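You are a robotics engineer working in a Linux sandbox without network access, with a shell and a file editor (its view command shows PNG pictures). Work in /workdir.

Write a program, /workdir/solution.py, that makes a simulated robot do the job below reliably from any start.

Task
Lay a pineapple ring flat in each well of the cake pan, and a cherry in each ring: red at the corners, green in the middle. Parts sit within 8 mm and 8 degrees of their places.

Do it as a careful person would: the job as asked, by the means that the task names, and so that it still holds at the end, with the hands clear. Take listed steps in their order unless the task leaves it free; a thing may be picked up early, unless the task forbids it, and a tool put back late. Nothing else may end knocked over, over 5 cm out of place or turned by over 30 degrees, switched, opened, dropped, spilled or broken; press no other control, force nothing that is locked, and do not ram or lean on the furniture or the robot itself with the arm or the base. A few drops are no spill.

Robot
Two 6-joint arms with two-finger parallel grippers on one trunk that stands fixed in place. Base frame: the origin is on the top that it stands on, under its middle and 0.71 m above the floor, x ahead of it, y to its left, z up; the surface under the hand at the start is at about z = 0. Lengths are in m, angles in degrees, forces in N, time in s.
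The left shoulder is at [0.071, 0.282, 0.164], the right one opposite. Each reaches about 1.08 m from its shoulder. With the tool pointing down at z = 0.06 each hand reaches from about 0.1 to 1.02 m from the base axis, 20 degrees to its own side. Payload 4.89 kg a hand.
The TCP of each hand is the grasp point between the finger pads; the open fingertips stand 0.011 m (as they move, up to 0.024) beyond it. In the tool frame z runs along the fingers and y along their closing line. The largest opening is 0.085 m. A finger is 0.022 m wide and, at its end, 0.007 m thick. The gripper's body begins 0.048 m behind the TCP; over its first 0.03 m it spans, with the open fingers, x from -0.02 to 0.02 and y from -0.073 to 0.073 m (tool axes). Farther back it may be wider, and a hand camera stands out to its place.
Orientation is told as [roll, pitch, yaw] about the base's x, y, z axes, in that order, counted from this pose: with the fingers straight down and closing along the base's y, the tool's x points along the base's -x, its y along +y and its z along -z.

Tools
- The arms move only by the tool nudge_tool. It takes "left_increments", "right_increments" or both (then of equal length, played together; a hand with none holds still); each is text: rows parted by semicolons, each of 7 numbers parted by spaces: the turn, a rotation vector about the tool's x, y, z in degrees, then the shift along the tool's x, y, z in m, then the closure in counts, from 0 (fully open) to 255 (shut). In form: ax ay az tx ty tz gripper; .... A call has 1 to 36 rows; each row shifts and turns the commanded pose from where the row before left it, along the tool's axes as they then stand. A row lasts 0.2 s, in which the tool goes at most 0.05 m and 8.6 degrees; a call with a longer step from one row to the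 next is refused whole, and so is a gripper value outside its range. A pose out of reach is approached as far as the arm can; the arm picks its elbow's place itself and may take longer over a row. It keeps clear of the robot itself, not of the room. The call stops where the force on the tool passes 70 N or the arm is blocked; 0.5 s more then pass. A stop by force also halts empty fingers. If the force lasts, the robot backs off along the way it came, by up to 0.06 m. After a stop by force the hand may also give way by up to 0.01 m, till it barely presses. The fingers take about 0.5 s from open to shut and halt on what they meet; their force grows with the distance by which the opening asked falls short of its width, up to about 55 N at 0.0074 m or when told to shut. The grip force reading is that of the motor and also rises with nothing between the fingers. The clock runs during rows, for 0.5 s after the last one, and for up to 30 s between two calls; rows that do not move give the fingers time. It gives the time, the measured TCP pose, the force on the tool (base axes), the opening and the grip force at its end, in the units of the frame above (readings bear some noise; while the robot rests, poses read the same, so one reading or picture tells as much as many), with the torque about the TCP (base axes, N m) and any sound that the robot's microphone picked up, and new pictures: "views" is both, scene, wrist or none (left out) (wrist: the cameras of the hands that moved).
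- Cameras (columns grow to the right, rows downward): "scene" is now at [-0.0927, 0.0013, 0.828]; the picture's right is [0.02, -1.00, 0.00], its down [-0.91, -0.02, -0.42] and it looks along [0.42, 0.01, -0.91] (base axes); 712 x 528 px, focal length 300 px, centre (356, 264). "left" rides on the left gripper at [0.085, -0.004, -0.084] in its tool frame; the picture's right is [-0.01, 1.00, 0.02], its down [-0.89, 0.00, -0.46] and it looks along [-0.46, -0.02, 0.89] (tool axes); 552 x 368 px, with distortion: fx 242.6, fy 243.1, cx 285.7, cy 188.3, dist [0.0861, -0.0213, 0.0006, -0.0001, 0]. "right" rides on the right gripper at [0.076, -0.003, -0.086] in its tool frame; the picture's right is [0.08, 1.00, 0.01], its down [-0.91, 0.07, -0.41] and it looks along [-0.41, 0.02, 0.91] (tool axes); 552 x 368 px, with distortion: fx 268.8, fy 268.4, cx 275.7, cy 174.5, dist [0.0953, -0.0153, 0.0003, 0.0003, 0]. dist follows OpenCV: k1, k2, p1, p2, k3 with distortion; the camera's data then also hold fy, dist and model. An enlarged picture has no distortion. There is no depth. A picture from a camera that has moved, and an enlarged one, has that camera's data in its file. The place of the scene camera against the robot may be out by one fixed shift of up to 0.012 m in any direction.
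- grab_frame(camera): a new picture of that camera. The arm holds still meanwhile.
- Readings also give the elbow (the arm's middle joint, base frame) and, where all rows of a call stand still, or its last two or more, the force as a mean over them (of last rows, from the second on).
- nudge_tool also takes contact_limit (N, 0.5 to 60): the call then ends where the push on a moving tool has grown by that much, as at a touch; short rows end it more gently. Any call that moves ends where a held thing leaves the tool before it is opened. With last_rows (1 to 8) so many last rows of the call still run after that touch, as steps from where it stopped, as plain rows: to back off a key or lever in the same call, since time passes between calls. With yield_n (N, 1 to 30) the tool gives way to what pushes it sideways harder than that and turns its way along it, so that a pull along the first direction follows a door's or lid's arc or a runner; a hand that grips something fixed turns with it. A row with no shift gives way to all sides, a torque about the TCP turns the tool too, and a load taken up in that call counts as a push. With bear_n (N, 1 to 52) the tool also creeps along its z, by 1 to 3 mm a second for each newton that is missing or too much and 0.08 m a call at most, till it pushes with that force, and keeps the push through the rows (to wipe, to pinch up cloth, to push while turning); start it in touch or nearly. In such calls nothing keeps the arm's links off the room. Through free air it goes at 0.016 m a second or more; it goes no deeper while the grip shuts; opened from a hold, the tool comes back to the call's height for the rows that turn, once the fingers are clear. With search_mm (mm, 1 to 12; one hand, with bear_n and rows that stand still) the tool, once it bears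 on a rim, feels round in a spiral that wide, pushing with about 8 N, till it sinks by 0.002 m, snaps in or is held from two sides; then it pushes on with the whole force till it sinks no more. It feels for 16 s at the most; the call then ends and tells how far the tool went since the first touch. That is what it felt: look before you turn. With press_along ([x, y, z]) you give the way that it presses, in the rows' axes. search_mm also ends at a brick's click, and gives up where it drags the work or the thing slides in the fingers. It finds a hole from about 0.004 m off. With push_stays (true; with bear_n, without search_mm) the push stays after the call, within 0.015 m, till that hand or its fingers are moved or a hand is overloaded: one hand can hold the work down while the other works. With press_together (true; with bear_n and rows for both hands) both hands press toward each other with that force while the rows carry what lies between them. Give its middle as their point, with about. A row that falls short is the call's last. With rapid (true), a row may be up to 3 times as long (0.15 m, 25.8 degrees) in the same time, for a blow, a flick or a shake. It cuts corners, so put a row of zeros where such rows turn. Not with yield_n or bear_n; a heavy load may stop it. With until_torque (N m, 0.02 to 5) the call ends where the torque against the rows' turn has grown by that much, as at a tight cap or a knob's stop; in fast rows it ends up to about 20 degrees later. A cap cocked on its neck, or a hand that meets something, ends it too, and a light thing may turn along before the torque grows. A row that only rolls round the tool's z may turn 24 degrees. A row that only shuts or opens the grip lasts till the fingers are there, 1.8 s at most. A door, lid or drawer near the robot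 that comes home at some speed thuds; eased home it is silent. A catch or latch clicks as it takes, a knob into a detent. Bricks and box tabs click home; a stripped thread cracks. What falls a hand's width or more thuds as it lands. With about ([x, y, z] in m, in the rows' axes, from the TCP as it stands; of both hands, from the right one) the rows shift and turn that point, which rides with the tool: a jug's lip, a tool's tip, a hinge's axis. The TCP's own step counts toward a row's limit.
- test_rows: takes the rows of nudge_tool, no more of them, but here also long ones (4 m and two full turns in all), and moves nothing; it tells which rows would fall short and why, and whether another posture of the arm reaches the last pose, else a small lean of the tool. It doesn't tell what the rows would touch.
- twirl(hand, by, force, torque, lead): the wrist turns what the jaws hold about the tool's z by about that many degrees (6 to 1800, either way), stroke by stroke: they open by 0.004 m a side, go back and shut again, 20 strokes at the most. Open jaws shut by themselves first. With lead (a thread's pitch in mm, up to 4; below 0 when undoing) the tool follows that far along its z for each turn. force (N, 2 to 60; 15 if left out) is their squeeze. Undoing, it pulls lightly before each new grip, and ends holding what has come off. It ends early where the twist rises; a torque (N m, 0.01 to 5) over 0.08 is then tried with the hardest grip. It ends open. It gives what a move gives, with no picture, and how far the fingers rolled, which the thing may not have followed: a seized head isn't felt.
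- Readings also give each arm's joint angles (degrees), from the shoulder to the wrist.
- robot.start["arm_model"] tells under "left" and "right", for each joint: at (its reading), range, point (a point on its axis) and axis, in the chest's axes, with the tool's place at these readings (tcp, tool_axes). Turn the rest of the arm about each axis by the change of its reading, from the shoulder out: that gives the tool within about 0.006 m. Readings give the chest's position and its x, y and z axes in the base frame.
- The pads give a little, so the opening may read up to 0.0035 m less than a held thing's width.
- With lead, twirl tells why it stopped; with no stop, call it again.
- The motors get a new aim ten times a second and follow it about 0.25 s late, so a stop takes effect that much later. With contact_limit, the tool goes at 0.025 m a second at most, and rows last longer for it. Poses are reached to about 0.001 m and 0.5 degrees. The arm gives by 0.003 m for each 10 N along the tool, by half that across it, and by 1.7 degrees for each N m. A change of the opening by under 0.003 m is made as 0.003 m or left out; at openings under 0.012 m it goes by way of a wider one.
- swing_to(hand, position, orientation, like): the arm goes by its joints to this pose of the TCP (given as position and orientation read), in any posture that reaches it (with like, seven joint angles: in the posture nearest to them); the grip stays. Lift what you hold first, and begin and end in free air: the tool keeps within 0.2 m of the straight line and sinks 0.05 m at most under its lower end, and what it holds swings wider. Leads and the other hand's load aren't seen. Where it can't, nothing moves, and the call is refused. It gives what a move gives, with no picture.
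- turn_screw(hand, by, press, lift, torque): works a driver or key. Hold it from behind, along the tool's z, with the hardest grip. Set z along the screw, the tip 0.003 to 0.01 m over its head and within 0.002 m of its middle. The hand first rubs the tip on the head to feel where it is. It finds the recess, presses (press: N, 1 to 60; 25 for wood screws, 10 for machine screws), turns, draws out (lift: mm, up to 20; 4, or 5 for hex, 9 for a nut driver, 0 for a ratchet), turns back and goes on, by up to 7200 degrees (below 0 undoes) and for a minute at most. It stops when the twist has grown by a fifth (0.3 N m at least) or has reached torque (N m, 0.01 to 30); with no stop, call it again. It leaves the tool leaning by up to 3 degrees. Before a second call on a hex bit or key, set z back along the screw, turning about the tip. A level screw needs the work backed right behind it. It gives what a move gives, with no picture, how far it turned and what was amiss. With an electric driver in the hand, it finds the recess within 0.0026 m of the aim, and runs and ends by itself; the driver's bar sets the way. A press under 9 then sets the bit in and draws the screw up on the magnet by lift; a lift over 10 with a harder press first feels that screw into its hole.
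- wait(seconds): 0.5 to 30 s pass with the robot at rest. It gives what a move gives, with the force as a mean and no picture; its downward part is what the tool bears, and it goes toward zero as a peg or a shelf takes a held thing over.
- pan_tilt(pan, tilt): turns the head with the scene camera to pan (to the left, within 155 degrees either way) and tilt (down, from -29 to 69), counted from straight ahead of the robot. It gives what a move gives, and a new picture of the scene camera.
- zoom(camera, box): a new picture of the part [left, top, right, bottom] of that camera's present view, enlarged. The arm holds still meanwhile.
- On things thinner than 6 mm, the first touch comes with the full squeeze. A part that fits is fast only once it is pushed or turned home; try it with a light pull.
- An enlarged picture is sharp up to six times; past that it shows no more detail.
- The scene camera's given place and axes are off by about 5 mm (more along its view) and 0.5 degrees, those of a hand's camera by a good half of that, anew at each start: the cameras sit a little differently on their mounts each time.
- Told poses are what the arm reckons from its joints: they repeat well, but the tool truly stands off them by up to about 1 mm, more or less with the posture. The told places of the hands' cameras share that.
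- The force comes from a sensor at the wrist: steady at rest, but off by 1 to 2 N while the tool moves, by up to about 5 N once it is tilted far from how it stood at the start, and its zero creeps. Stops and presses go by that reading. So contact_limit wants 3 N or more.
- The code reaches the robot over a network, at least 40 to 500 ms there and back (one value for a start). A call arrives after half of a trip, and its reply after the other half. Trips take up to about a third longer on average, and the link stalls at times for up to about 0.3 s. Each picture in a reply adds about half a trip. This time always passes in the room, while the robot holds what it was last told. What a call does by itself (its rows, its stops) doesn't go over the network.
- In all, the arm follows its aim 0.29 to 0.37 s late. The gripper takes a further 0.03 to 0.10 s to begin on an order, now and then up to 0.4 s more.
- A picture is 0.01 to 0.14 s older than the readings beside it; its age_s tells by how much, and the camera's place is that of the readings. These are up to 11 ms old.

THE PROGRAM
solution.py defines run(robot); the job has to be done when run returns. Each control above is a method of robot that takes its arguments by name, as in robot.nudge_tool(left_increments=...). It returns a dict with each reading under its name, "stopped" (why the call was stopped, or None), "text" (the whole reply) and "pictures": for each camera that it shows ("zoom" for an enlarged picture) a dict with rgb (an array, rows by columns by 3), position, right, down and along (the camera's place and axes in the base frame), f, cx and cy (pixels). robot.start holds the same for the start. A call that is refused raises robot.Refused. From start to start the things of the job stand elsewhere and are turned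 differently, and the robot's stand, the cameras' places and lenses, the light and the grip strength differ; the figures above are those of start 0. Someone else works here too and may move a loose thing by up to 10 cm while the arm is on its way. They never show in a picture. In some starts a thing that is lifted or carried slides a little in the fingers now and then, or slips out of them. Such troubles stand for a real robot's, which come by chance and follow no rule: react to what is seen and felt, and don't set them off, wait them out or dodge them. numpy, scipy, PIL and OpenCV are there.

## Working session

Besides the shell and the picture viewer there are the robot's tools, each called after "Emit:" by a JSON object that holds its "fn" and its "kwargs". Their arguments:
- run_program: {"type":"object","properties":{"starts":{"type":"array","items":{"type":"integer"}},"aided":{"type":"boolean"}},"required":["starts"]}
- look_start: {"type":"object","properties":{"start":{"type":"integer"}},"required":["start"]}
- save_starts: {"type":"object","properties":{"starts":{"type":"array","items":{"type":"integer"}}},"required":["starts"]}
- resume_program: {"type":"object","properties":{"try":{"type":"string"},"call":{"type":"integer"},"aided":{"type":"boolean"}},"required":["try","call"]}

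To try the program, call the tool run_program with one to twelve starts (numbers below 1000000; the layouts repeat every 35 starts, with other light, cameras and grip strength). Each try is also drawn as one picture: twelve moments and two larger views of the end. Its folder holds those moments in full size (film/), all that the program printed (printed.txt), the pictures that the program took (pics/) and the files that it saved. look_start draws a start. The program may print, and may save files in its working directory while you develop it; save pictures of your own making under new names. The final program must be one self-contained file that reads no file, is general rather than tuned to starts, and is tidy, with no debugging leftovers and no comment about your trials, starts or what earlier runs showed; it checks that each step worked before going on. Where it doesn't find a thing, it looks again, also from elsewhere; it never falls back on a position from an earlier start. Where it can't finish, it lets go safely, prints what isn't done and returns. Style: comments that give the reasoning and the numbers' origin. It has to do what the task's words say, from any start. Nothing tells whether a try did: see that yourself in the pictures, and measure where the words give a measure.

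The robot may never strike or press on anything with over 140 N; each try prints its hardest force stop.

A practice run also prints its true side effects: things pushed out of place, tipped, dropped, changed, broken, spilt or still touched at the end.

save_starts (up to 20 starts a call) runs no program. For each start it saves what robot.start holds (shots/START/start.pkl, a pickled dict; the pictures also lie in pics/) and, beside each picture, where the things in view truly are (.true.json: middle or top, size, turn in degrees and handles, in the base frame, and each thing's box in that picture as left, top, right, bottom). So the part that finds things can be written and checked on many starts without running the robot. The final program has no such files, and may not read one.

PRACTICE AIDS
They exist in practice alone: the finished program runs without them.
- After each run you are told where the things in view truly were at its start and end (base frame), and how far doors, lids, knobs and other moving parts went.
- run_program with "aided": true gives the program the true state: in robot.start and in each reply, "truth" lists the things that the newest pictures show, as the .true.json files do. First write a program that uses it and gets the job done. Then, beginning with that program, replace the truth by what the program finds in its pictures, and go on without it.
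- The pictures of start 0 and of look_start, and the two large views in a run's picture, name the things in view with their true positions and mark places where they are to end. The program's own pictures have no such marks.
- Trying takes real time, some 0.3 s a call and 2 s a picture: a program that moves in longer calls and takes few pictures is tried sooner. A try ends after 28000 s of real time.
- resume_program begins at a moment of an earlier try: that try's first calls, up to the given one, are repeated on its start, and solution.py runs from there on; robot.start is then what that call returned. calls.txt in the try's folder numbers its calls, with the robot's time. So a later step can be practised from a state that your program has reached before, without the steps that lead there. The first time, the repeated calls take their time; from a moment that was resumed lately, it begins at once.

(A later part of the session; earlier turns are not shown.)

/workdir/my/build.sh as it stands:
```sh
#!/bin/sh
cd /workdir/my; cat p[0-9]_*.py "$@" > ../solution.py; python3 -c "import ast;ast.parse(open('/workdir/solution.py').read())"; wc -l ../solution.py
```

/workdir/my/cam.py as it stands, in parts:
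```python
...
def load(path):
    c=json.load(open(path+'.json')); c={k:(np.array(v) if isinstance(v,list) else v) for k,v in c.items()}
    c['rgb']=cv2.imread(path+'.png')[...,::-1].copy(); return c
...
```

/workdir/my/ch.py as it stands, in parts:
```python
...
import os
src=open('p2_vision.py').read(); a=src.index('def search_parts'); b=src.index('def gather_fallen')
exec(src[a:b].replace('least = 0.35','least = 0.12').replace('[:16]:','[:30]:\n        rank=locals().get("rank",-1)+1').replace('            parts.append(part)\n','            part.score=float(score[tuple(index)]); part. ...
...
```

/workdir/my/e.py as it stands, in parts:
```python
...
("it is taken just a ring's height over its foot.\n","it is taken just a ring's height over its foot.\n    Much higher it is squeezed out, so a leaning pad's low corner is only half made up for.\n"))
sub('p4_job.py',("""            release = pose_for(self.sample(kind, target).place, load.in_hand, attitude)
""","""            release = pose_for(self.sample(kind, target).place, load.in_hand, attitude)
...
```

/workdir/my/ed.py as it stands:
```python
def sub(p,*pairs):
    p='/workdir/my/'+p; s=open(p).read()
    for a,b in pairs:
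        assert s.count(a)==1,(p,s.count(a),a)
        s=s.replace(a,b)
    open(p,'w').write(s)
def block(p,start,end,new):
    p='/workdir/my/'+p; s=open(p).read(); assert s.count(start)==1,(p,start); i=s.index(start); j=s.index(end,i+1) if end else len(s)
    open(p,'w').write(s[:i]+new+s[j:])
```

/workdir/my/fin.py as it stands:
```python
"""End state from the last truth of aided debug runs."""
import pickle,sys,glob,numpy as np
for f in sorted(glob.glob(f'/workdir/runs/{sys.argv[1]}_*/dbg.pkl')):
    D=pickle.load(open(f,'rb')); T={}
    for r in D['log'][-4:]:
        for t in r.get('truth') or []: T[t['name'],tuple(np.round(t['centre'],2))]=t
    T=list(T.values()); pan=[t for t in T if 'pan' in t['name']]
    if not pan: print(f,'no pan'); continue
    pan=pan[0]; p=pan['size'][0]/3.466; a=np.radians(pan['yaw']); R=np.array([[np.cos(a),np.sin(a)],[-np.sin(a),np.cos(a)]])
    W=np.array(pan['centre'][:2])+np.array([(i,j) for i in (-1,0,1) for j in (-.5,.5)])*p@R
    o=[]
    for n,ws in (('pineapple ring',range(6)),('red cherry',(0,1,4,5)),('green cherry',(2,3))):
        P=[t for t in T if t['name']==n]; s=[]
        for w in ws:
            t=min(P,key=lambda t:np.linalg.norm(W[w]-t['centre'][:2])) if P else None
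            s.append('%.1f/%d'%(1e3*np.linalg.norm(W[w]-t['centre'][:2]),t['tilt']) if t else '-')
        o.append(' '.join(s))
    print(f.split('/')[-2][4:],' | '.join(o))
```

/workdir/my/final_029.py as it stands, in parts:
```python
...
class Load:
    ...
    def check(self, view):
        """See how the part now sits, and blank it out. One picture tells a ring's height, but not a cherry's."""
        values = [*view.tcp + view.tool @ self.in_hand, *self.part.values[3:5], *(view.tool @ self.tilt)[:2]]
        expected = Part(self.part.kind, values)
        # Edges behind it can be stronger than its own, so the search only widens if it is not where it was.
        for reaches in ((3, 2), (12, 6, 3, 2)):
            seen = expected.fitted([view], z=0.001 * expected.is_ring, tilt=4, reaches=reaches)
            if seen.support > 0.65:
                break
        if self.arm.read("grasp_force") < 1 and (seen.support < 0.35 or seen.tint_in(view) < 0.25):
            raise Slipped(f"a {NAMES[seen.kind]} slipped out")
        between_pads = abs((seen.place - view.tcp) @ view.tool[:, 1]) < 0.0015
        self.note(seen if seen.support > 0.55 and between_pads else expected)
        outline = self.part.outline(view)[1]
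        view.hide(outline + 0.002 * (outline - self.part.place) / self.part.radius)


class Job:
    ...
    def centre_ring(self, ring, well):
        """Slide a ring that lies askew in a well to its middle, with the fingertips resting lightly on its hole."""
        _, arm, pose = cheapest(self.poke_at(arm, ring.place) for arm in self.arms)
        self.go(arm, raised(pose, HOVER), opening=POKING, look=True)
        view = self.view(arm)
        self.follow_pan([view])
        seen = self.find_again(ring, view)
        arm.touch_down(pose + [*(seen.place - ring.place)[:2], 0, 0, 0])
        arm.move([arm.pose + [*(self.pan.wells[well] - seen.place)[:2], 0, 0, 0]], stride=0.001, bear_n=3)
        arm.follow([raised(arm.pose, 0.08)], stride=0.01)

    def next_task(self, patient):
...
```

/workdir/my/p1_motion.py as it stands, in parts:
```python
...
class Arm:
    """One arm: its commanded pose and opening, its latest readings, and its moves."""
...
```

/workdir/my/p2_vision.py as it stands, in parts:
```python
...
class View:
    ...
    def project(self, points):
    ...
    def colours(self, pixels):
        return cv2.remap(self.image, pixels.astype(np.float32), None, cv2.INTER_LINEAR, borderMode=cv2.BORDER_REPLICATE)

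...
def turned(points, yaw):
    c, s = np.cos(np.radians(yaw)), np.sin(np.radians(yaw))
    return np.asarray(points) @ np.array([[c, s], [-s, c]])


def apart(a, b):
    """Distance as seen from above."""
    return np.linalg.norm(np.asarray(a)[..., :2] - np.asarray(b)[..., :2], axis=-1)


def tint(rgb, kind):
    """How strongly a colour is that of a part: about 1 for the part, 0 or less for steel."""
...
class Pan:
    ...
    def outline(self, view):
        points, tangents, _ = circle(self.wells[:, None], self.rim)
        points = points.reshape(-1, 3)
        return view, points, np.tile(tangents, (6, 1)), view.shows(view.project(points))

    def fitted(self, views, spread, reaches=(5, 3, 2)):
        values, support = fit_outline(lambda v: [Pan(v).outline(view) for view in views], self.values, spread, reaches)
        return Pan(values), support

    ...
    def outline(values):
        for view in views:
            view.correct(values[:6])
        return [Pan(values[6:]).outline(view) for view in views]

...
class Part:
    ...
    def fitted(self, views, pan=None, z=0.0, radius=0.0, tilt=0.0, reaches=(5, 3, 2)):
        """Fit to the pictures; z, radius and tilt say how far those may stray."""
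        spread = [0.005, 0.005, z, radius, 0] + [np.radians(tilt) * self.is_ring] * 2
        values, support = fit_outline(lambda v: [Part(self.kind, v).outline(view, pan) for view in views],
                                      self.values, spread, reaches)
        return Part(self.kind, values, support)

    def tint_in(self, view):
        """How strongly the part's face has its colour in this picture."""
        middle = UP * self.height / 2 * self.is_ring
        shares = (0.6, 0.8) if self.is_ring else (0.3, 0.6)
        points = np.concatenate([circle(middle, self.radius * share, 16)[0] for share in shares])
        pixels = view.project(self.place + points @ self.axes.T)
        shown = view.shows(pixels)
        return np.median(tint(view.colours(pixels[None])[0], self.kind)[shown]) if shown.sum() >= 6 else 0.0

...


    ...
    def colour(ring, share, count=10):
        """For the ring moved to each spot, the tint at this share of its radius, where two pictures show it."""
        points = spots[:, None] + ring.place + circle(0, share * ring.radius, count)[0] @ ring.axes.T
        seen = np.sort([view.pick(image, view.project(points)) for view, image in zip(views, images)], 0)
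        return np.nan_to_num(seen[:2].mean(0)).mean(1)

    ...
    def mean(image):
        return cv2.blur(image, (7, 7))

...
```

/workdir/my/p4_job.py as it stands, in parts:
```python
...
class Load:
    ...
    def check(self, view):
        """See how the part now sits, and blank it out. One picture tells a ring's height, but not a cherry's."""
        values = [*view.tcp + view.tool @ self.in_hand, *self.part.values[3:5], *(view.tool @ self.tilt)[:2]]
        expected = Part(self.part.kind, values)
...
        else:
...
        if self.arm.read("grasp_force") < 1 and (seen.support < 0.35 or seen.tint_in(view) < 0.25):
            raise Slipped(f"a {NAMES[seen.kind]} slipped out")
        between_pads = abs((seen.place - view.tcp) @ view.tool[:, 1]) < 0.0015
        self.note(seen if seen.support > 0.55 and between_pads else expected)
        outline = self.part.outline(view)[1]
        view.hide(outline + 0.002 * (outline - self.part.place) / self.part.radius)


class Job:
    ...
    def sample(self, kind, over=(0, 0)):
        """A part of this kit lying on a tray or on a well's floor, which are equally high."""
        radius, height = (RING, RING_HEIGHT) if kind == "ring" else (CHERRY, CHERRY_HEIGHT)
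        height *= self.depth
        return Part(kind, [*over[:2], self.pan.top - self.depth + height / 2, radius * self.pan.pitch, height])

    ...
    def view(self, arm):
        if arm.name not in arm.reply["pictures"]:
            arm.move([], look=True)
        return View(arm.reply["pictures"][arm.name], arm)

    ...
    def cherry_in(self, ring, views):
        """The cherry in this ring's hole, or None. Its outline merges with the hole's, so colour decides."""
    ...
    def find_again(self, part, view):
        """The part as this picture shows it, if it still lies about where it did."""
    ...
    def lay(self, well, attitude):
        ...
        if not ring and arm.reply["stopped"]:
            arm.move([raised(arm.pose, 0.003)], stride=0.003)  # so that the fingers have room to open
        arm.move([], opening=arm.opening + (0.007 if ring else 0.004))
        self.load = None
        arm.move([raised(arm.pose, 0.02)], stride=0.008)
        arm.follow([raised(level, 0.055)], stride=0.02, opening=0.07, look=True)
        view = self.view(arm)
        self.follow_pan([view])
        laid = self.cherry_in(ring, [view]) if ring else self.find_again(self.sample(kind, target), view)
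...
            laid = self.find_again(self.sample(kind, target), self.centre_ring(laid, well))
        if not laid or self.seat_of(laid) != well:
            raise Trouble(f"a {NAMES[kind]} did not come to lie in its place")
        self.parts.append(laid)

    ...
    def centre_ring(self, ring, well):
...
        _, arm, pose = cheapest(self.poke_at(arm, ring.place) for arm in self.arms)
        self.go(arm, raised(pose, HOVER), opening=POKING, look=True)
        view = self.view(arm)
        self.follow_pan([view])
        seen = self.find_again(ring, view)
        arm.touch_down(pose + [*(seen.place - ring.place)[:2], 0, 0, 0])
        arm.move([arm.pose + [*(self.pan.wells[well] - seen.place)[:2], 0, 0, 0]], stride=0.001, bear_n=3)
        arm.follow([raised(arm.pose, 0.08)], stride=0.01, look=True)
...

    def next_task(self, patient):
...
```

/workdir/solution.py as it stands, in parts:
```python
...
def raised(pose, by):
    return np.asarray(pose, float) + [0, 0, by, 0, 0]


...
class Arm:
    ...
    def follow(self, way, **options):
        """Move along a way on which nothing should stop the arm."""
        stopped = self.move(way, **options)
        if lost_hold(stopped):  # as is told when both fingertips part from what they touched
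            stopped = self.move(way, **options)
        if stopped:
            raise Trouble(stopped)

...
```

```bash
cd /workdir/my; md5sum ../solution.py; cat p[0-9]_*.py | md5sum; python3 - <<'E'
from ed import *
sub('p2_vision.py',('''[shown]) if shown.sum() >= 6 else 0.0
''','''[shown]) if shown.sum() >= 6 else 0.0

    def stands_out(self, view):
        """How much more of a cherry's colour lies just inside its outline than just outside (up to 1)."""
        rim = self.outline(view)[1] - self.place
        pixels = view.project(self.place + np.array([0.8 * rim, 1.2 * rim]))
        inside, outside = np.clip(2 * tint(view.colours(pixels), self.kind), 0, 1).mean(1)
        return inside - outside
'''))
sub('p4_job.py',('''        # Edges behind it can be stronger than its own, so the search only widens if it is not where it was.
        for reaches in ((3, 2), (12, 6, 3, 2)):
            seen = expected.fitted([view], z=0.001 * expected.is_ring, tilt=4, reaches=reaches)
            if seen.support > 0.65:
                break
''','''        # Edges behind it can be stronger than its own. So the search for a ring only widens if it is not
        # where it was, and a cherry that has slid along the pads is found by its colour.
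        if expected.is_ring:
            seen = expected.fitted([view], z=0.001, tilt=4, reaches=(3, 2))
            if seen.support <= 0.65:
                seen = expected.fitted([view], z=0.001, tilt=4, reaches=(12, 6, 3, 2))
        else:
            places = expected.place + np.linspace(-0.008, 0.008, 17)[:, None] * view.tool[:, 0]
            slid = max(map(expected.moved_to, places), key=lambda cherry: cherry.stands_out(view))
            if slid.stands_out(view) > expected.stands_out(view) + 0.12:
                expected = slid
            seen = expected.fitted([view], reaches=(3, 2))
'''),
('''        laid = self.cherry_in(ring, [view]) if ring else self.find_again(self.sample(kind, target), view)
''','''        laid = self.cherry_in(ring, [view]) if ring else self.find_again(self.sample(kind, target), view)
        # The cherry will lie up to 2 mm farther out than its ring, so a ring gets half of the 8 mm allowed.
        if not ring and apart(laid.place, self.pan.wells[well]) > 0.004:
            laid = self.find_again(self.sample(kind, target), self.centre_ring(laid, well))
'''),
('''        """Slide a ring that lies askew in a well to its middle, with the fingertips resting lightly on its hole."""
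''','''        """Slide a ring to its well's middle, with the fingertips resting lightly on its hole. Returns a picture."""
'''),
('''        arm.follow([raised(arm.pose, 0.08)], stride=0.01)
''','''        arm.follow([raised(arm.pose, 0.08)], stride=0.01, look=True)
        return self.view(arm)
'''))
E
./build.sh zz_debug.py; awk 'length>120' p[0-9]_*.py; cat p3_plan.py; cat zz_drop.py
```

```text
56dd72bfc7067f73c73ec1e1256ca28f  ../solution.py
56dd72bfc7067f73c73ec1e1256ca28f  -
1507 ../solution.py


# ------------------------------------------------------------------------------------------- planning

# Balls that cover a hand, as (x, y, z, radius) in the tool's axes: fingers, knuckles, camera, then
# the gripper's body up to the wrist.
HAND_BALLS = np.array([(0, -0.035, -0.015, 0.018), (0, 0.035, -0.015, 0.018), (0, -0.05, -0.06, 0.024),
                       (0, 0.05, -0.06, 0.024), (0.082, 0, -0.095, 0.03), (0, 0, -0.1, 0.042),
                       (0, 0, -0.15, 0.042), (0, 0, -0.2, 0.042), (0, 0, -0.27, 0.05)])
RADII = np.r_[HAND_BALLS[:, 3], 0.05, 0.045, 0.06, 0.06]  # with both ends of the wrist's and the elbow's barrel
PARKED = (0.46, 0.22, 0.55, 0, 0)  # the idle hand waits above the working one's wrist


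def mirrored(pose, arm):
    """A pose of the left hand, as it applies to this arm."""
    return np.multiply(pose, [1, arm.side, 1, arm.side, 1])


def shortfall(clearance, wanted):
    """A cost: 0 with the wanted clearance, 1 at a touch, and more beyond."""
    return np.maximum(1 - clearance / wanted, 0) ** 2


def from_segment(points, start, end):
    """For each pose, the distances of its points from its segment."""
    points, line = points - start[:, None], (end - start)[:, None]
    share = np.clip((points * line).sum(2) / (line * line).sum(2), 0, 1)
    return np.linalg.norm(points - share[..., None] * line, axis=2)


def posture(arm, poses):
    """For each pose: the middles of the balls that cover the arm, its heading, its shoulder and its stretch."""
    axes = frames(poses)
    hand = poses[:, None, :3] + HAND_BALLS[:, :3] @ axes.transpose(0, 2, 1)
    centre = poses[:, :3] - HAND * axes[..., 2] - arm.base
    swing = np.arcsin(SIDE_OFFSET / np.maximum(apart(centre, UP), SIDE_OFFSET))
    heading = np.arctan2(centre[:, 1], centre[:, 0]) + arm.side * swing
    ahead = np.c_[np.cos(heading), np.sin(heading), 0 * heading]
    inward = arm.side * np.cross(ahead, UP)
    link = arm.side * np.cross(inward, axes[..., 2])
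    wrist = centre - WRIST_LINK * link / np.linalg.norm(link, axis=1, keepdims=True)
    reach = (wrist * ahead).sum(1)
    stretch = np.hypot(reach, wrist[:, 2])
    bend = (UPPER_ARM ** 2 + stretch ** 2 - FOREARM ** 2) / (2 * UPPER_ARM * stretch)
    rise = (np.arctan2(wrist[:, 2], reach) + np.arccos(np.clip(bend, -1, 1)))[:, None]
    elbow = UPPER_ARM * (np.cos(rise) * ahead + np.sin(rise) * UP)
    joints = np.stack([wrist, wrist - 0.147 * inward, elbow + 0.027 * inward, elbow + 0.147 * inward], 1)
    return np.concatenate([hand, arm.base + joints], 1), np.degrees(heading), arm.base + 0.138 * inward, stretch


def pad_point(part, aside, lean):
    """Where the part's middle lies in the hand, when it is taken this far aside from the pads' middle.

    A ring's side is round, so the pads reach half way from its middle to its foot. A cherry topples if it
    falls more than 2 mm, and the fingers do not fit into a ring: it is taken just a ring's height over its foot.
    Much higher it is squeezed out, so a leaning pad's low corner is only half made up for.
    """
    aside, lean = np.broadcast_arrays(aside, np.radians(lean))
    edge = np.stack([aside, 0 * aside, 0 * aside + tip_reach(2 * part.radius)], -1)
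    if part.is_ring:
        return edge - UP * part.height / 4
    hanging = (RING_HEIGHT / CHERRY_HEIGHT - 0.5) * part.height + (PAD_HALF + aside) * np.sin(lean) / 2
    return edge + hanging[..., None] * np.stack([-np.sin(lean), 0 * lean, np.cos(lean)], -1)


def around(pose, margin):
    return [np.add(pose, [x, y, 0, 0, 0]) for x, y in ((margin, 0), (0, margin), (-margin, 0), (0, -margin), (0, 0))]


def pose_for(place, in_hand, attitude):
    """The pose with this yaw and lean that brings a point of the hand to a place."""
    attitude = np.asarray(attitude, float)
    pose = np.concatenate([np.zeros((*attitude.shape[:-1], 3)), attitude], -1)
    pose[..., :3] = place - (frames(pose) @ in_hand[..., None])[..., 0]
    return pose


class Room:
    """What the arms have to keep off: the walls round the table, the things on it, and the robot itself."""

    CELL, LOW, HIGH = 0.01, (-0.3, -1.0), (1.2, 1.0)

    def __init__(self, arms, edges, tall):
        self.arms, self.edges = arms, edges
        self.spots = level_grid(self.LOW, self.HIGH, self.CELL)
        # Tops are seldom matched, so what shows above 5 cm is taken as a jar of 13 cm, and what shows
        # above a jar as high as the leaflet, 30 cm. Two pictures must agree, as single ones have specks.
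        self.taken = {}
        for seen_above, height in ((0.05, 0.13), (0.145, 0.3)):
            marks = [self.marked(points[points[:, 2] >= seen_above]) for points in tall]
            witnesses = sum(ndimage.maximum_filter(mark, 3).astype(int) for mark in marks)
            self.taken[height] = np.any(marks, 0) & (witnesses >= 2)
        self.to_things, self.to_work = {}, None

    def marked(self, points):
        lines = self.spots[:, 0, 0], self.spots[0, :, 1]
        edges = [np.r_[line, line[-1] + self.CELL] - self.CELL / 2 for line in lines]
        return np.histogram2d(points[:, 0], points[:, 1], edges)[0] >= 2

    def note_work(self, pan, parts):
        """Nothing tall stands on the pan or among the parts; nearer than 0.2 m only the robot itself was seen."""
        work = pan.outside(self.spots) < 0.015
        for part in parts:
            work |= apart(self.spots, part.place) < part.radius + 0.03
        self.to_work = ndimage.distance_transform_edt(~work) * self.CELL
        for height, taken in self.taken.items():
            taken = taken & ~work & (self.spots[..., 0] > 0.2)
            taken[-1, -1] = True
            self.to_things[height] = (ndimage.distance_transform_edt(~taken) - 0.5) * self.CELL

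    def cost(self, arm, poses):
        """How crowded the arm is in each pose: under about 1 it has room, from about 10 on it touches."""
        balls, heading, shoulder, stretch = posture(arm, poses)
        other = self.arms[arm is self.arms[0]]
        other_balls, _, other_shoulder, _ = posture(other, mirrored(PARKED, other)[None])
        hand, size, z = balls[:, :len(HAND_BALLS)], HAND_BALLS[:, 3], balls[..., 2]

        # The robot keeps its hands this far from its upper arms, their feet and the head's post, and it
        # cannot fold an arm tighter than this (measured with test_rows, which has the last word).
        own = [from_segment(hand, shoulder, balls[:, -1]) - 0.097,
               from_segment(hand, other_shoulder, other_balls[:, -1]) - 0.097, apart(hand, UP) - 0.03]
        own += [from_segment(hand, foot[None] * [1, 1, 0], foot[None]) - 0.085 for foot in (arm.base, other.base)]
        cost = 10 * shortfall((np.array(own) - size).min((0, 2)), 0.015)
        folded = np.min([stretch - 0.155, 0.8 - stretch, apart(hand[:, -1], arm.base) - 0.19], 0)
        cost += 10 * shortfall(folded, 0.015)
        cost += 10 * shortfall(170 - np.abs(poses[:, 3] - heading), 20)
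        between = np.linalg.norm(balls[:, :, None] - other_balls, axis=3) - RADII[:, None] - RADII
        cost += 10 * shortfall(between.min((1, 2)), 0.06)

        # Walls stand right at the table's right and back edge; at its left there is only a counter.
        for (normal, distance), height in zip(self.edges, (np.inf, np.inf, 0.25)):
            clearance = np.maximum(distance - balls[..., :2] @ normal, z - height) - RADII
            cost += 10 * shortfall(clearance.min(1), 0.04)

        cells = np.moveaxis((balls[..., :2] - self.LOW) / self.CELL, -1, 0)
        unknown = ndimage.map_coordinates(self.to_work, cells, order=1, mode="nearest")
        for height, to_things in self.to_things.items():
            aside = ndimage.map_coordinates(to_things, cells, order=1, mode="nearest")
            cost += 10 * shortfall((np.hypot(aside, np.maximum(z - height, 0)) - RADII).min(1), 0.04)
            # Glass may have been missed, so the hand's low parts had better stay over the work.
            cost += 5 * (unknown * (z - RADII < height)).max(1) * (1 if height < 0.2 else 0.3)
        return cost

    def ways(self, arm, start, goal):
        """Ways from one pose to another, the freest, lowest and shortest first, each with its cost."""
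        ways = []
        detours = ((0, 0), (0.07, 0), (0.14, 0), (-0.07, 0), (0, 0.07), (0, -0.07))
        for level, detour, turn in itertools.product((0, 0.18, 0.35), detours, (0.5, 0, 1)):
            up, over = (raised(pose, max(level - pose[2], 0)) for pose in (start, goal))
            middle = np.r_[(up[:3] + over[:3]) / 2 + (*detour, 0), up[3:] + turn * (over[3:] - up[3:])]
            ways.append([start, up, middle, over, goal])
        ways = np.array(ways)
        legs = np.diff(ways, axis=1)
        samples = ways[:, :-1, None] + legs[:, :, None] * np.linspace(0, 1, 8)[1:, None]
        crowding = self.cost(arm, samples.reshape(-1, 5)).reshape(len(ways), -1)
        length = np.maximum(np.linalg.norm(legs[..., :3], axis=2), np.linalg.norm(legs[..., 3:], axis=2) / 1000).sum(1)
        cost = crowding.max(1) + crowding.mean(1) + 4 * length
        return [(ways[k, 1:], crowding[k].max()) for k in np.argsort(cost, kind="stable")]

    def free_way(self, arm, start, goal, before=(), after=()):
        """The best way that the robot confirms, when it comes between the given poses; or None."""
        ways = self.ways(arm, start, goal)
        bearable = [way for way, crowding in ways if crowding < max(6, ways[0][1] + 1)]
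        # Neighbours in the ranking fail alike, so the trials are spread over it.
        for rank in (0, 1, 3, 7, 15, 30):
            if rank < len(bearable) and arm.can_follow([*before, *bearable[rank], *after]):
                return bearable[rank]
        return None


def finger_room(poses, opening, others, pan):
    """For each pose, the gap between the fingertips and the nearest other part or the pan."""
    tip = tip_reach(opening)
    # A finger is about 4 mm thicker 15 mm above its tip.
    corners = np.array([(x, side * (opening / 2 + y), tip - up) for x in (-PAD_HALF, 0, PAD_HALF) for side in (-1, 1)
                        for y, up in ((0, 0), (PAD_THICK, 0), (PAD_THICK + 0.004, 0.015))])
    points = poses[:, None, :3] + corners @ frames(poses).transpose(0, 2, 1)
    gaps = [np.maximum(apart(points, part.place) - part.radius, points[..., 2] - part.top) for part in others]
    return np.min(gaps + [pan.gap(points)], axis=(0, 2))


def fit_fingers(part, attitudes, others, pan):
    """For each attitude, the best way for the fingers round a part: its cost, the part's place in the hand,
    and how much wider than the part they come down.
    """
    # A leaning pad takes the part nearer to its low corner, so that this corner stays off what lies below.
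    lean = attitudes[:, 1]
    usual = np.interp(lean, (0, 10, 20), (0, -0.003, -0.006) if part.is_ring else (0, -0.006, -0.008))
    choices = np.array(list(itertools.product((0, -0.003, -0.006, -0.008, 0.004, 0.008), (0.01, 0.0045))))
    costs = []
    for aside, clearance in choices:
        poses = pose_for(part.place, pad_point(part, aside, lean), attitudes)
        room = finger_room(poses, 2 * part.radius + clearance, others, pan)
        too_low = np.maximum(aside - usual, 0) * np.sin(np.radians(lean))
        unusual = 200 * np.abs(aside - usual) + 3000 * too_low + (clearance < 0.01)
        costs.append(6 * np.sqrt(shortfall(room, 0.005)) + unusual)
    aside, clearance = choices[np.argmin(costs, 0)].T
    # A tilted ring is taken across its level diameter.
    slope = np.abs(np.cross(frames(poses)[..., 1], np.r_[part.values[5:], 0])[:, 2]) * (part.tilt > 8)
    return np.min(costs, 0) + 20 * slope, pad_point(part, aside, lean), clearance
DROP=(.55,.3,4); SEED=2
```

```bash
cd /workdir/my; cat > zz_bias.py <<'E'


_td=Arm.touch_down; _lay=Job.lay; _b={'on':0,'n':0}
def _lay2(s,*a):
    _b['on']=0
    if s.load.part.is_ring:
        _b['n']+=1; _b['on']=(0,.0052,0,-.0052,0,.008)[_b['n']%6]
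    return _lay(s,*a)
def _td2(s,goal,**k):
    if _b['on']:
        goal=goal+np.r_[turned([_b['on'],0],goal[3]),0,0,0]; _b['on']=0
    return _td(s,goal,**k)
Job.lay=_lay2; Arm.touch_down=_td2
E
./build.sh zz_debug.py zz_bias.py; grep -n "stands_out\|half of the 8" p[0-9]_*.py
```

```text
1520 ../solution.py
p2_vision.py:323:    def stands_out(self, view):
p4_job.py:52:            slid = max(map(expected.moved_to, places), key=lambda cherry: cherry.stands_out(view))
p4_job.py:53:            if slid.stands_out(view) > expected.stands_out(view) + 0.12:
p4_job.py:422:        # The cherry will lie up to 2 mm farther out than its ring, so a ring gets half of the 8 mm allowed.
```

Emit:
{"fn": "run_program", "kwargs": {"starts": [1007,1028,1022,1025,145,160], "aided": true}}

```text
start 1007: the program ran to its end; ended at 931 s after 352 calls; force stops 0; side effects: none; picture: runs/031_start1007/film.png
truly, at the start (base frame, m): grey cake pan middle [0.269, 0.011, 0.007], turned 83.0 degrees; pineapple ring middle [0.241, 0.381, 0.002], turned 89.0 degrees; pineapple ring middle [0.24, 0.284, 0.002], turned 136.0 degrees; pineapple ring middle [0.342, 0.38, 0.002], turned -177.0 degrees; pineapple ring middle [0.341, 0.283, 0.002], turned -130.0 degrees; pineapple ring middle [0.443, 0.379, 0.002], turned -83.0 degrees; pineapple ring middle [0.442, 0.282, 0.002], turned -36.0 degrees; red cherry middle [0.333, -0.299, 0.005], turned -179.0 degrees; red cherry middle [0.284, -0.376, 0.005], turned 30.0 degrees; red cherry middle [0.215, -0.285, 0.005], turned -157.0 degrees; green cherry middle [0.238, -0.362, 0.005], turned -41.0 degrees; red cherry middle [0.276, -0.295, 0.005], turned 174.0 degrees; lid middle [0.692, 0.226, 0.102], turned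 -5.0 degrees; cake leaflet middle [0.575, -0.122, 0.123], turned -105.0 degrees; tea tin middle [0.692, 0.226, 0.05], turned -5.0 degrees; lid middle [0.641, 0.464, 0.102], turned -108.0 degrees
truly, at the end (base frame, m): grey cake pan middle [0.269, 0.011, 0.007], turned 83.0 degrees; pineapple ring middle [0.32, 0.006, 0.002], turned 90.0 degrees; pineapple ring middle [0.207, -0.084, 0.002], turned 135.0 degrees; pineapple ring middle [0.23, 0.118, 0.002], turned 166.0 degrees; pineapple ring middle [0.309, -0.096, 0.002], turned -129.0 degrees; pineapple ring middle [0.331, 0.107, 0.002], turned -84.0 degrees; pineapple ring middle [0.219, 0.019, 0.002], turned -35.0 degrees; red cherry middle [0.207, -0.084, 0.005], turned 177.0 degrees; green cherry middle [0.319, 0.006, 0.005], turned 79.0 degrees; red cherry middle [0.309, -0.095, 0.005], turned 29.0 degrees; red cherry middle [0.231, 0.12, 0.005], turned -156.0 degrees; green cherry middle [0.218, 0.02, 0.005], turned -42.0 degrees; red cherry middle [0.332, 0.106, 0.005], turned 174.0 degrees
Looking again: a red cherry is not where it was
Done: each well holds its ring and its cherry.

start 1028: the program ran to its end; ended at 852 s after 347 calls; force stops 0; side effects: none; picture: runs/031_start1028/film.png
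truly, at the start (base frame, m): grey cake pan middle [0.313, -0.146, 0.011], turned -101.0 degrees; pineapple ring middle [0.303, 0.282, 0.006], turned 83.0 degrees; pineapple ring middle [0.293, 0.197, 0.006], turned 130.0 degrees; pineapple ring middle [0.389, 0.272, 0.006], turned 177.0 degrees; pineapple ring middle [0.379, 0.187, 0.006], turned -136.0 degrees; pineapple ring middle [0.475, 0.262, 0.006], turned -89.0 degrees; pineapple ring middle [0.465, 0.177, 0.006], turned -42.0 degrees; lid middle [0.666, 0.169, 0.085], turned -19.0 degrees; spice jar middle [0.666, 0.169, 0.043], turned -19.0 degrees; lid middle [0.637, 0.346, 0.104], turned -176.0 degrees; cake leaflet middle [0.593, -0.151, 0.123], turned -93.0 degrees; spice jar middle [0.33, -0.565, 0.043], turned -103.0 degrees; tea tin middle [0.637, 0.346, 0.053], turned -176.0 degrees; small steel tray middle [0.263, -0.397, -0.001], turned -96.0 degrees; large steel tray middle [0.384, 0.229, -0.001], turned -97.0 degrees
truly, at the end (base frame, m): grey cake pan middle [0.313, -0.146, 0.011], turned -101.0 degrees; pineapple ring middle [0.354, -0.154, 0.006], turned 83.0 degrees; pineapple ring middle [0.339, -0.24, 0.006], turned 130.0 degrees; pineapple ring middle [0.286, -0.052, 0.006], turned 179.0 degrees; pineapple ring middle [0.255, -0.225, 0.006], turned -135.0 degrees; pineapple ring middle [0.373, -0.067, 0.006], turned -88.0 degrees; pineapple ring middle [0.27, -0.135, 0.006], turned -42.0 degrees; red cherry middle [0.373, -0.067, 0.009], turned 87.0 degrees; green cherry middle [0.355, -0.155, 0.009], turned -50.0 degrees; red cherry middle [0.339, -0.24, 0.009], turned 158.0 degrees; red cherry middle [0.287, -0.053, 0.009], turned 117.0 degrees; green cherry middle [0.27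, -0.135, 0.009], turned 42.0 degrees; red cherry middle [0.254, -0.225, 0.009], turned 55.0 degrees
truly, parts that move: microwave time dial turns from 0 (shut) to 330 (open) degrees: 0 at the start, 0 to 0 on the way, 0 at the end; microwave start button slides from 0 (shut) to 2 (open) mm: -0 at the start, -0 to -0 on the way, -0 at the end; microwave stop button slides from 0 (shut) to 2 (open) mm: -0 at the start, -0 to -0 on the way, -0 at the end
Looking again: a red cherry is not where it was
Done: each well holds its ring and its cherry.

start 1022: the program ran to its end; ended at 985 s after 380 calls; force stops 0; side effects: cake ring2 was dropped, not set down; picture: runs/031_start1022/film.png
truly, at the start (base frame, m): grey cake pan middle [0.301, 0.001, 0.012], turned 175.0 degrees; pineapple ring middle [0.224, 0.34, 0.007], turned 152.0 degrees; pineapple ring middle [0.288, 0.469, 0.007], turned -161.0 degrees; pineapple ring middle [0.315, 0.364, 0.007], turned -114.0 degrees; pineapple ring middle [0.38, 0.493, 0.007], turned -67.0 degrees; pineapple ring middle [0.407, 0.388, 0.007], turned -20.0 degrees; red cherry middle [0.369, -0.233, 0.01], turned -4.0 degrees; green cherry middle [0.377, -0.297, 0.01], turned 37.0 degrees; red cherry middle [0.298, -0.322, 0.01], turned 15.0 degrees; red cherry middle [0.31, -0.267, 0.01], turned 76.0 degrees; green cherry middle [0.254, -0.277, 0.01], turned 46.0 degrees; red cherry middle [0.258, -0.358, 0.01], turned 80.0 degrees; cake leaflet middle [0.632, -0.029, 0.131], turned -87.0 degrees; tumbler middle [0.585, -0.43, 0.045], turned -112.0 degrees; large steel tray middle [0.302, 0.416, 0.0], turned -75.0 degrees; small steel tray middle [0.309, -0.291, -0.001], turned -77.0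 degrees
truly, at the end (base frame, m): grey cake pan middle [0.301, 0.001, 0.012], turned 175.0 degrees; pineapple ring middle [0.41, 0.044, 0.006], turned 59.0 degrees; pineapple ring middle [0.4, -0.059, 0.006], turned 150.0 degrees; pineapple ring middle [0.201, 0.063, 0.006], turned -150.0 degrees; pineapple ring middle [0.192, -0.04, 0.006], turned -115.0 degrees; pineapple ring middle [0.306, 0.052, 0.006], turned -67.0 degrees; pineapple ring middle [0.293, -0.05, 0.006], turned -20.0 degrees; red cherry middle [0.201, 0.063, 0.01], turned -1.0 degrees; green cherry middle [0.293, -0.05, 0.01], turned 41.0 degrees; red cherry middle [0.191, -0.04, 0.01], turned 12.0 degrees; red cherry middle [0.41, 0.044, 0.01], turned 76.0 degrees; green cherry middle [0.306, 0.052, 0.01], turned 47.0 degrees; red cherry middle [0.401, -0.059, 0.01], turned 79.0 degrees
Looking again: a pineapple ring is not where it was
Done: each well holds its ring and its cherry.

start 1025: the program ran to its end; ended at 753 s after 311 calls; force stops 0; side effects: none; picture: runs/031_start1025/film.png
truly, at the start (base frame, m): grey cake pan middle [0.348, -0.052, 0.014], turned -73.0 degrees; pineapple ring middle [0.235, 0.335, 0.008], turned 95.0 degrees; pineapple ring middle [0.244, 0.231, 0.008], turned 142.0 degrees; pineapple ring middle [0.336, 0.345, 0.008], turned -171.0 degrees; pineapple ring middle [0.345, 0.24, 0.008], turned -124.0 degrees; pineapple ring middle [0.437, 0.353, 0.008], turned -77.0 degrees; pineapple ring middle [0.446, 0.249, 0.008], turned -30.0 degrees; red cherry middle [0.361, -0.296, 0.012], turned 68.0 degrees; green cherry middle [0.456, -0.377, 0.012], turned -2.0 degrees; red cherry middle [0.376, -0.359, 0.012], turned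 -11.0 degrees; red cherry middle [0.514, -0.289, 0.012], turned 7.0 degrees; green cherry middle [0.488, -0.36, 0.012], turned 21.0 degrees; red cherry middle [0.432, -0.295, 0.012], turned 1.0 degrees; lid middle [0.612, -0.45, 0.095], turned -139.0 degrees; tumbler middle [0.643, 0.319, 0.045], turned -80.0 degrees; cake leaflet middle [0.663, -0.025, 0.126], turned -82.0 degrees
truly, at the end (base frame, m): grey cake pan middle [0.348, -0.053, 0.014], turned -72.0 degrees; pineapple ring middle [0.364, 0.048, 0.008], turned 95.0 degrees; pineapple ring middle [0.305, -0.066, 0.008], turned 146.0 degrees; pineapple ring middle [0.275, 0.022, 0.008], turned -171.0 degrees; pineapple ring middle [0.422, -0.127, 0.008], turned -124.0 degrees; pineapple ring middle [0.394, -0.039, 0.008], turned -77.0 degrees; pineapple ring middle [0.332, -0.156, 0.008], turned -45.0 degrees; red cherry middle [0.365, 0.049, 0.012], turned 69.0 degrees; green cherry middle [0.393, -0.04, 0.012], turned -2.0 degrees; red cherry middle [0.422, -0.127, 0.012], turned -9.0 degrees; red cherry middle [0.332, -0.156, 0.012], turned -8.0 degrees; green cherry middle [0.303, -0.067, 0.012], turned 20.0 degrees; red cherry middle [0.275, 0.022, 0.012], turned 2.0 degrees
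Done: each well holds its ring and its cherry.

start 145: the program ran to its end; ended at 898 s after 368 calls; force stops 0; side effects: none; picture: runs/031_start145/film.png
truly, at the start (base frame, m): grey cake pan middle [0.315, -0.008, 0.007], turned -129.0 degrees; pineapple ring middle [0.202, 0.338, 0.002], turned 93.0 degrees; pineapple ring middle [0.207, 0.246, 0.002], turned 140.0 degrees; pineapple ring middle [0.295, 0.343, 0.002], turned -173.0 degrees; pineapple ring middle [0.301, 0.252, 0.002], turned -126.0 degrees; pineapple ring middle [0.389, 0.348, 0.002], turned -79.0 degrees; pineapple ring middle [0.394, 0.257, 0.002], turned -32.0 degrees; red cherry middle [0.252, -0.337, 0.005], turned -140.0 degrees; green cherry middle [0.196, -0.275, 0.005], turned -179.0 degrees; red cherry middle [0.324, -0.329, 0.005], turned 179.0 degrees; green cherry middle [0.32, -0.257, 0.005], turned 92.0 degrees; red cherry middle [0.246, -0.279, 0.005], turned 127.0 degrees; stoneware crock middle [0.434, -0.281, 0.044], turned 27.0 degrees; cake leaflet middle [0.585, 0.031, 0.115], turned -90.0 degrees; lid middle [0.558, 0.422, 0.08], turned -41.0 degrees; spice jar middle [0.558, 0.422, 0.039], turned -41.0 degrees
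truly, at the end (base frame, m): grey cake pan middle [0.315, -0.008, 0.007], turned -129.0 degrees; pineapple ring middle [0.337, 0.089, 0.002], turned 78.0 degrees; pineapple ring middle [0.407, 0.034, 0.002], turned 140.0 degrees; pineapple ring middle [0.349, -0.036, 0.002], turned -174.0 degrees; pineapple ring middle [0.294, -0.106, 0.002], turned -126.0 degrees; pineapple ring middle [0.281, 0.018, 0.002], turned -79.0 degrees; pineapple ring middle [0.226, -0.049, 0.002], turned -32.0 degrees; red cherry middle [0.294, -0.105, 0.005], turned -131.0 degrees; green cherry middle [0.349, -0.034, 0.005], turned -178.0 degrees; red cherry middle [0.337, 0.089, 0.005], turned 115.0 degrees; red cherry middle [0.226, -0.048, 0.005], turned 178.0 degrees; green cherry middle [0.281, 0.019, 0.005], turned 92.0 degrees; red cherry middle [0.405, 0.034, 0.005], turned -158.0 degrees
Looking again: a red cherry is not where it was
Done: each well holds its ring and its cherry.

start 160: the program ran to its end; ended at 867 s after 342 calls; force stops 0; side effects: none; picture: runs/031_start160/film.png
truly, at the start (base frame, m): grey cake pan middle [0.266, 0.008, 0.009], turned -91.0 degrees; pineapple ring middle [0.27, 0.419, 0.003], turned 76.0 degrees; pineapple ring middle [0.243, 0.314, 0.003], turned 123.0 degrees; pineapple ring middle [0.36, 0.396, 0.003], turned 170.0 degrees; pineapple ring middle [0.334, 0.291, 0.003], turned -143.0 degrees; pineapple ring middle [0.451, 0.373, 0.003], turned -96.0 degrees; pineapple ring middle [0.424, 0.268, 0.003], turned -49.0 degrees; red cherry middle [0.223, -0.319, 0.006], turned -17.0 degrees; green cherry middle [0.301, -0.346, 0.006], turned 133.0 degrees; red cherry middle [0.286, -0.385, 0.006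], turned 91.0 degrees; red cherry middle [0.344, -0.312, 0.006], turned 88.0 degrees; green cherry middle [0.338, -0.264, 0.006], turned 175.0 degrees; red cherry middle [0.275, -0.319, 0.006], turned -134.0 degrees; tumbler middle [0.591, -0.351, 0.04], turned -86.0 degrees; lid middle [0.427, -0.458, 0.106], turned 30.0 degrees; tea tin middle [0.427, -0.458, 0.052], turned 30.0 degrees
truly, at the end (base frame, m): grey cake pan middle [0.267, 0.007, 0.009], turned -92.0 degrees; pineapple ring middle [0.321, 0.11, 0.003], turned 75.0 degrees; pineapple ring middle [0.21, 0.01, 0.003], turned 123.0 degrees; pineapple ring middle [0.217, 0.113, 0.003], turned 168.0 degrees; pineapple ring middle [0.317, -0.098, 0.003], turned -143.0 degrees; pineapple ring middle [0.319, 0.006, 0.003], turned -97.0 degrees; pineapple ring middle [0.212, -0.093, 0.003], turned -34.0 degrees; red cherry middle [0.321, 0.111, 0.006], turned -16.0 degrees; green cherry middle [0.319, 0.006, 0.006], turned 133.0 degrees; red cherry middle [0.318, -0.098, 0.006], turned 91.0 degrees; red cherry middle [0.217, 0.113, 0.006], turned 74.0 degrees; green cherry middle [0.21, 0.01, 0.006], turned 175.0 degrees; red cherry middle [0.211, -0.093, 0.006], turned -133.0 degrees
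Looking again: a red cherry is not where it was
Done: each well holds its ring and its cherry.
```

```bash
cd /workdir/my; python3 fin.py 031; for d in ../runs/031_*; do echo "== $d"; grep -n "TROUBLE\|CENTRED\|SOUND\|laid ring" $d/dbg.txt | cut -c1-170; done
```

```text
start1007 2.3/0 1.0/0 1.5/0 1.9/0 2.0/0 1.3/0 | 2.2/0 1.0/0 1.1/0 2.6/0 | 1.2/0 3.0/0
start1022 1.7/0 0.8/0 0.7/0 3.5/0 2.2/0 2.2/0 | 1.7/0 1.7/0 2.2/0 3.0/0 | 0.7/0 3.5/0
start1025 1.6/0 1.2/0 1.6/0 2.1/0 1.1/0 1.6/0 | 1.6/0 1.6/0 1.1/0 1.6/0 | 1.1/0 1.7/0
start1028 0.8/0 1.6/0 2.7/0 1.9/0 2.2/0 0.3/0 | 1.2/0 1.6/0 1.6/0 0.3/0 | 2.7/0 1.1/0
start145 0.6/0 1.8/0 2.0/0 0.5/0 1.5/0 1.1/0 | 0.6/0 1.0/0 1.8/0 0.4/0 | 1.1/0 2.0/0
start160 2.5/0 2.1/0 5.7/0 1.0/0 1.1/0 2.1/0 | 2.5/0 3.1/0 1.5/0 3.1/0 | 5.7/0 1.0/0
== ../runs/031_start1007
38: 191.8 CENTRED ring [211.6, -87.6, 1.5] r31.1 h12.9 tilt0.0 s0.96 err [4.6, -3.6, -0.5] ttilt 0
40: 191.8   laid ring [209.0, -84.0, 1.5] r31.2 h12.9 tilt0.0 s1.00 err [2.0, 0.0, -0.5] ttilt 0 off 1.6 seat 1
55: 233.4   laid ring [309.5, -96.2, 1.5] r31.1 h12.9 tilt0.0 s1.00 err [1.5, -0.2, -0.5] ttilt 0 off 1.2 seat 0
70: 274.6   laid ring [218.6, 18.9, 1.5] r31.2 h12.9 tilt0.0 s1.00 err [1.6, -0.1, -0.5] ttilt 0 off 1.7 seat 3
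85: 320.2   laid ring [321.6, 6.1, 1.5] r31.1 h12.9 tilt0.0 s1.00 err [1.6, 0.1, -0.5] ttilt 0 off 1.1 seat 2
104: 381.9 CENTRED ring [236.2, 113.0, 1.4] r31.2 h12.9 tilt0.0 s1.00 err [6.2, -5.0, -0.6] ttilt 0
106: 381.9   laid ring [231.3, 117.6, 1.4] r31.1 h12.9 tilt0.0 s1.00 err [1.3, -0.4, -0.6] ttilt 0 off 1.2 seat 5
121: 422.7   laid ring [333.5, 106.0, 1.4] r31.2 h12.9 tilt0.0 s0.98 err [1.5, -0.0, -0.6] ttilt 0 off 1.9 seat 4
141: 502.9 TROUBLE in find_again pic 63 a red cherry is not where it was
== ../runs/031_start1022
38: 187.9 CENTRED ring [405.4, -62.2, 6.0] r31.9 h13.5 tilt0.0 s1.00 err [4.4, -2.2, 0.0] ttilt 0
40: 187.9   laid ring [401.5, -59.7, 6.0] r31.8 h13.5 tilt0.0 s1.00 err [0.5, 0.3, 0.0] ttilt 0 off 1.4 seat 1
55: 233.4   laid ring [192.6, -39.5, 6.1] r32.1 h13.5 tilt0.0 s1.00 err [0.6, 0.5, 0.1] ttilt 0 off 1.3 seat 5
70: 274.8   laid ring [294.1, -49.4, 6.1] r32.2 h13.5 tilt0.0 s1.00 err [1.1, 0.6, 0.1] ttilt 0 off 2.5 seat 3
92: 323.3   laid ring [410.0, 43.5, 6.1] r32.0 h13.5 tilt0.0 s0.86 err [0.0, -0.5, 0.1] ttilt 0 off 0.6 seat 0
110: 387.9 CENTRED ring [210.3, 60.8, 6.1] r32.0 h13.5 tilt0.0 s1.00 err [9.3, -1.2, -78.9] ttilt 0
111: 387.9 TROUBLE in find_again pic 49 a pineapple ring is not where it was
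112: 387.9 TROUBLE in lay pic 49 a pineapple ring is not where it was
137: 492.1 CENTRED ring [209.4, 60.8, 8.1] r31.3 h13.5 tilt0.0 s0.92 err [8.4, -2.2, 2.1] ttilt 0
172: 625.5   laid ring [307.4, 52.7, 6.1] r32.0 h13.5 tilt0.0 s1.00 err [1.4, 0.7, 0.1] ttilt 0 off 2.0 seat 2
== ../runs/031_start1025
38: 174.4 CENTRED ring [337.2, -158.0, 7.6] r28.4 h13.9 tilt0.0 s1.00 err [5.2, -3.0, -0.4] ttilt 0
40: 174.4   laid ring [332.5, -155.3, 7.6] r28.4 h13.9 tilt0.0 s1.00 err [0.5, -0.3, -0.4] ttilt 0 off 0.9 seat 1
55: 211.0   laid ring [423.0, -126.6, 7.6] r28.4 h13.8 tilt0.0 s0.95 err [-0.0, 0.4, -0.4] ttilt 0 off 2.9 seat 0
74: 267.8 CENTRED ring [298.1, -64.9, 7.6] r28.3 h13.8 tilt0.0 s1.00 err [-5.9, 1.1, -0.4] ttilt 0
76: 267.8   laid ring [304.1, -66.5, 7.6] r28.3 h13.8 tilt0.0 s1.00 err [0.1, -0.5, -0.4] ttilt 0 off 1.0 seat 3
91: 313.9   laid ring [392.6, -38.9, 7.6] r28.3 h13.8 tilt0.0 s1.00 err [-0.4, 0.1, -0.4] ttilt 0 off 1.0 seat 2
110: 369.3 CENTRED ring [274.9, 15.7, 7.6] r28.4 h13.8 tilt0.0 s1.00 err [-0.1, -6.3, -0.4] ttilt 0
112: 369.3   laid ring [274.8, 22.0, 7.6] r28.4 h13.8 tilt0.0 s0.98 err [-0.2, -0.0, -0.4] ttilt 0 off 0.7 seat 5
127: 409.5   laid ring [364.6, 49.5, 7.6] r28.2 h13.8 tilt0.0 s1.00 err [-0.4, 0.5, -0.4] ttilt 0 off 1.7 seat 4
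== ../runs/031_start1028
39: 174.5 CENTRED ring [342.5, -244.2, 5.3] r27.0 h12.1 tilt0.0 s1.00 err [3.5, -4.2, -0.7] ttilt 0
41: 174.5   laid ring [339.9, -240.1, 5.3] r26.9 h12.1 tilt0.0 s1.00 err [0.9, -0.1, -0.7] ttilt 0 off 0.4 seat 0
56: 209.9   laid ring [255.3, -225.3, 5.2] r26.9 h12.2 tilt0.0 s1.00 err [1.3, -0.3, -0.8] ttilt 0 off 2.7 seat 1
75: 259.1 CENTRED ring [268.6, -133.1, 5.1] r26.9 h12.2 tilt0.0 s1.00 err [-0.4, 1.9, -0.9] ttilt 0
77: 259.1   laid ring [269.7, -135.2, 5.1] r27.0 h12.2 tilt0.0 s1.00 err [0.7, -0.2, -0.9] ttilt 0 off 1.5 seat 3
92: 294.7   laid ring [355.2, -153.9, 5.1] r26.9 h12.2 tilt0.0 s1.00 err [1.2, 0.1, -0.9] ttilt 0 off 1.4 seat 2
111: 357.9 CENTRED ring [286.5, -56.9, 5.1] r27.0 h12.2 tilt0.0 s1.00 err [0.5, -4.9, -0.9] ttilt 0
113: 357.9   laid ring [286.9, -51.7, 5.1] r26.9 h12.2 tilt0.0 s1.00 err [0.9, 0.3, -0.9] ttilt 0 off 0.8 seat 5
128: 398.0   laid ring [373.6, -66.9, 5.1] r26.8 h12.2 tilt0.0 s1.00 err [0.6, 0.1, -0.9] ttilt 0 off 0.5 seat 4
182: 565.6 TROUBLE in find_again pic 77 a red cherry is not where it was
== ../runs/031_start145
38: 175.9 CENTRED ring [300.6, -105.4, 1.8] r27.4 h11.7 tilt0.0 s1.00 err [6.6, 0.6, -0.2] ttilt 0
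40: 175.9   laid ring [294.7, -105.7, 1.8] r27.5 h11.7 tilt0.0 s1.00 err [0.7, 0.3, -0.2] ttilt 0 off 0.8 seat 0
55: 211.1   laid ring [226.6, -48.6, 1.8] r27.5 h11.7 tilt0.0 s1.00 err [0.6, 0.4, -0.2] ttilt 0 off 2.5 seat 1
74: 260.8 CENTRED ring [346.2, -33.4, 1.8] r27.4 h11.7 tilt0.0 s1.00 err [-1.8, 1.6, -0.2] ttilt 0
76: 260.8   laid ring [349.2, -35.5, 1.8] r27.4 h11.7 tilt0.0 s1.00 err [1.2, -0.5, -0.2] ttilt 0 off 1.2 seat 2
91: 295.7   laid ring [407.2, 33.5, 1.8] r27.4 h11.7 tilt0.0 s1.00 err [0.2, -0.5, -0.2] ttilt 0 off 0.9 seat 4
110: 353.8 CENTRED ring [283.3, 14.0, 1.8] r27.4 h11.7 tilt0.0 s1.00 err [2.3, -4.0, -0.2] ttilt 0
112: 353.8   laid ring [282.0, 18.5, 1.8] r27.2 h11.7 tilt0.0 s1.00 err [1.0, 0.5, -0.2] ttilt 0 off 1.8 seat 3
127: 398.7   laid ring [336.6, 89.2, 1.8] r27.4 h11.7 tilt0.0 s0.97 err [-0.4, 0.2, -0.2] ttilt 0 off 1.0 seat 5
181: 597.0 TROUBLE in find_again pic 77 a red cherry is not where it was
== ../runs/031_start160
38: 182.7 CENTRED ring [218.1, -91.6, 2.2] r32.0 h14.5 tilt0.0 s1.00 err [6.1, 1.4, -0.8] ttilt 0
40: 182.7   laid ring [212.9, -93.0, 2.2] r31.9 h14.5 tilt0.0 s1.00 err [0.9, -0.0, -0.8] ttilt 0 off 2.4 seat 1
55: 221.6   laid ring [317.9, -97.1, 2.3] r31.9 h14.4 tilt0.0 s1.00 err [0.9, -0.1, -0.7] ttilt 0 off 2.5 seat 0
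70: 257.9   laid ring [210.4, 9.5, 2.2] r31.7 h14.5 tilt0.0 s1.00 err [1.4, -1.5, -0.8] ttilt 0 off 3.7 seat 3
85: 297.2   laid ring [319.5, 6.0, 2.2] r31.9 h14.5 tilt0.0 s1.00 err [1.5, -1.0, -0.8] ttilt 0 off 1.6 seat 2
104: 351.3 CENTRED ring [223.3, 105.9, 2.2] r31.9 h14.5 tilt0.0 s1.00 err [6.3, -7.1, -0.8] ttilt 0
106: 351.3   laid ring [218.0, 111.2, 2.2] r31.9 h14.5 tilt0.0 s1.00 err [1.0, -1.8, -0.8] ttilt 0 off 1.8 seat 5
121: 395.1   laid ring [321.5, 109.0, 2.2] r31.7 h14.5 tilt0.0 s0.98 err [0.5, -1.0, -0.8] ttilt 0 off 0.6 seat 4
141: 460.5 TROUBLE in find_again pic 63 a red cherry is not where it was
```

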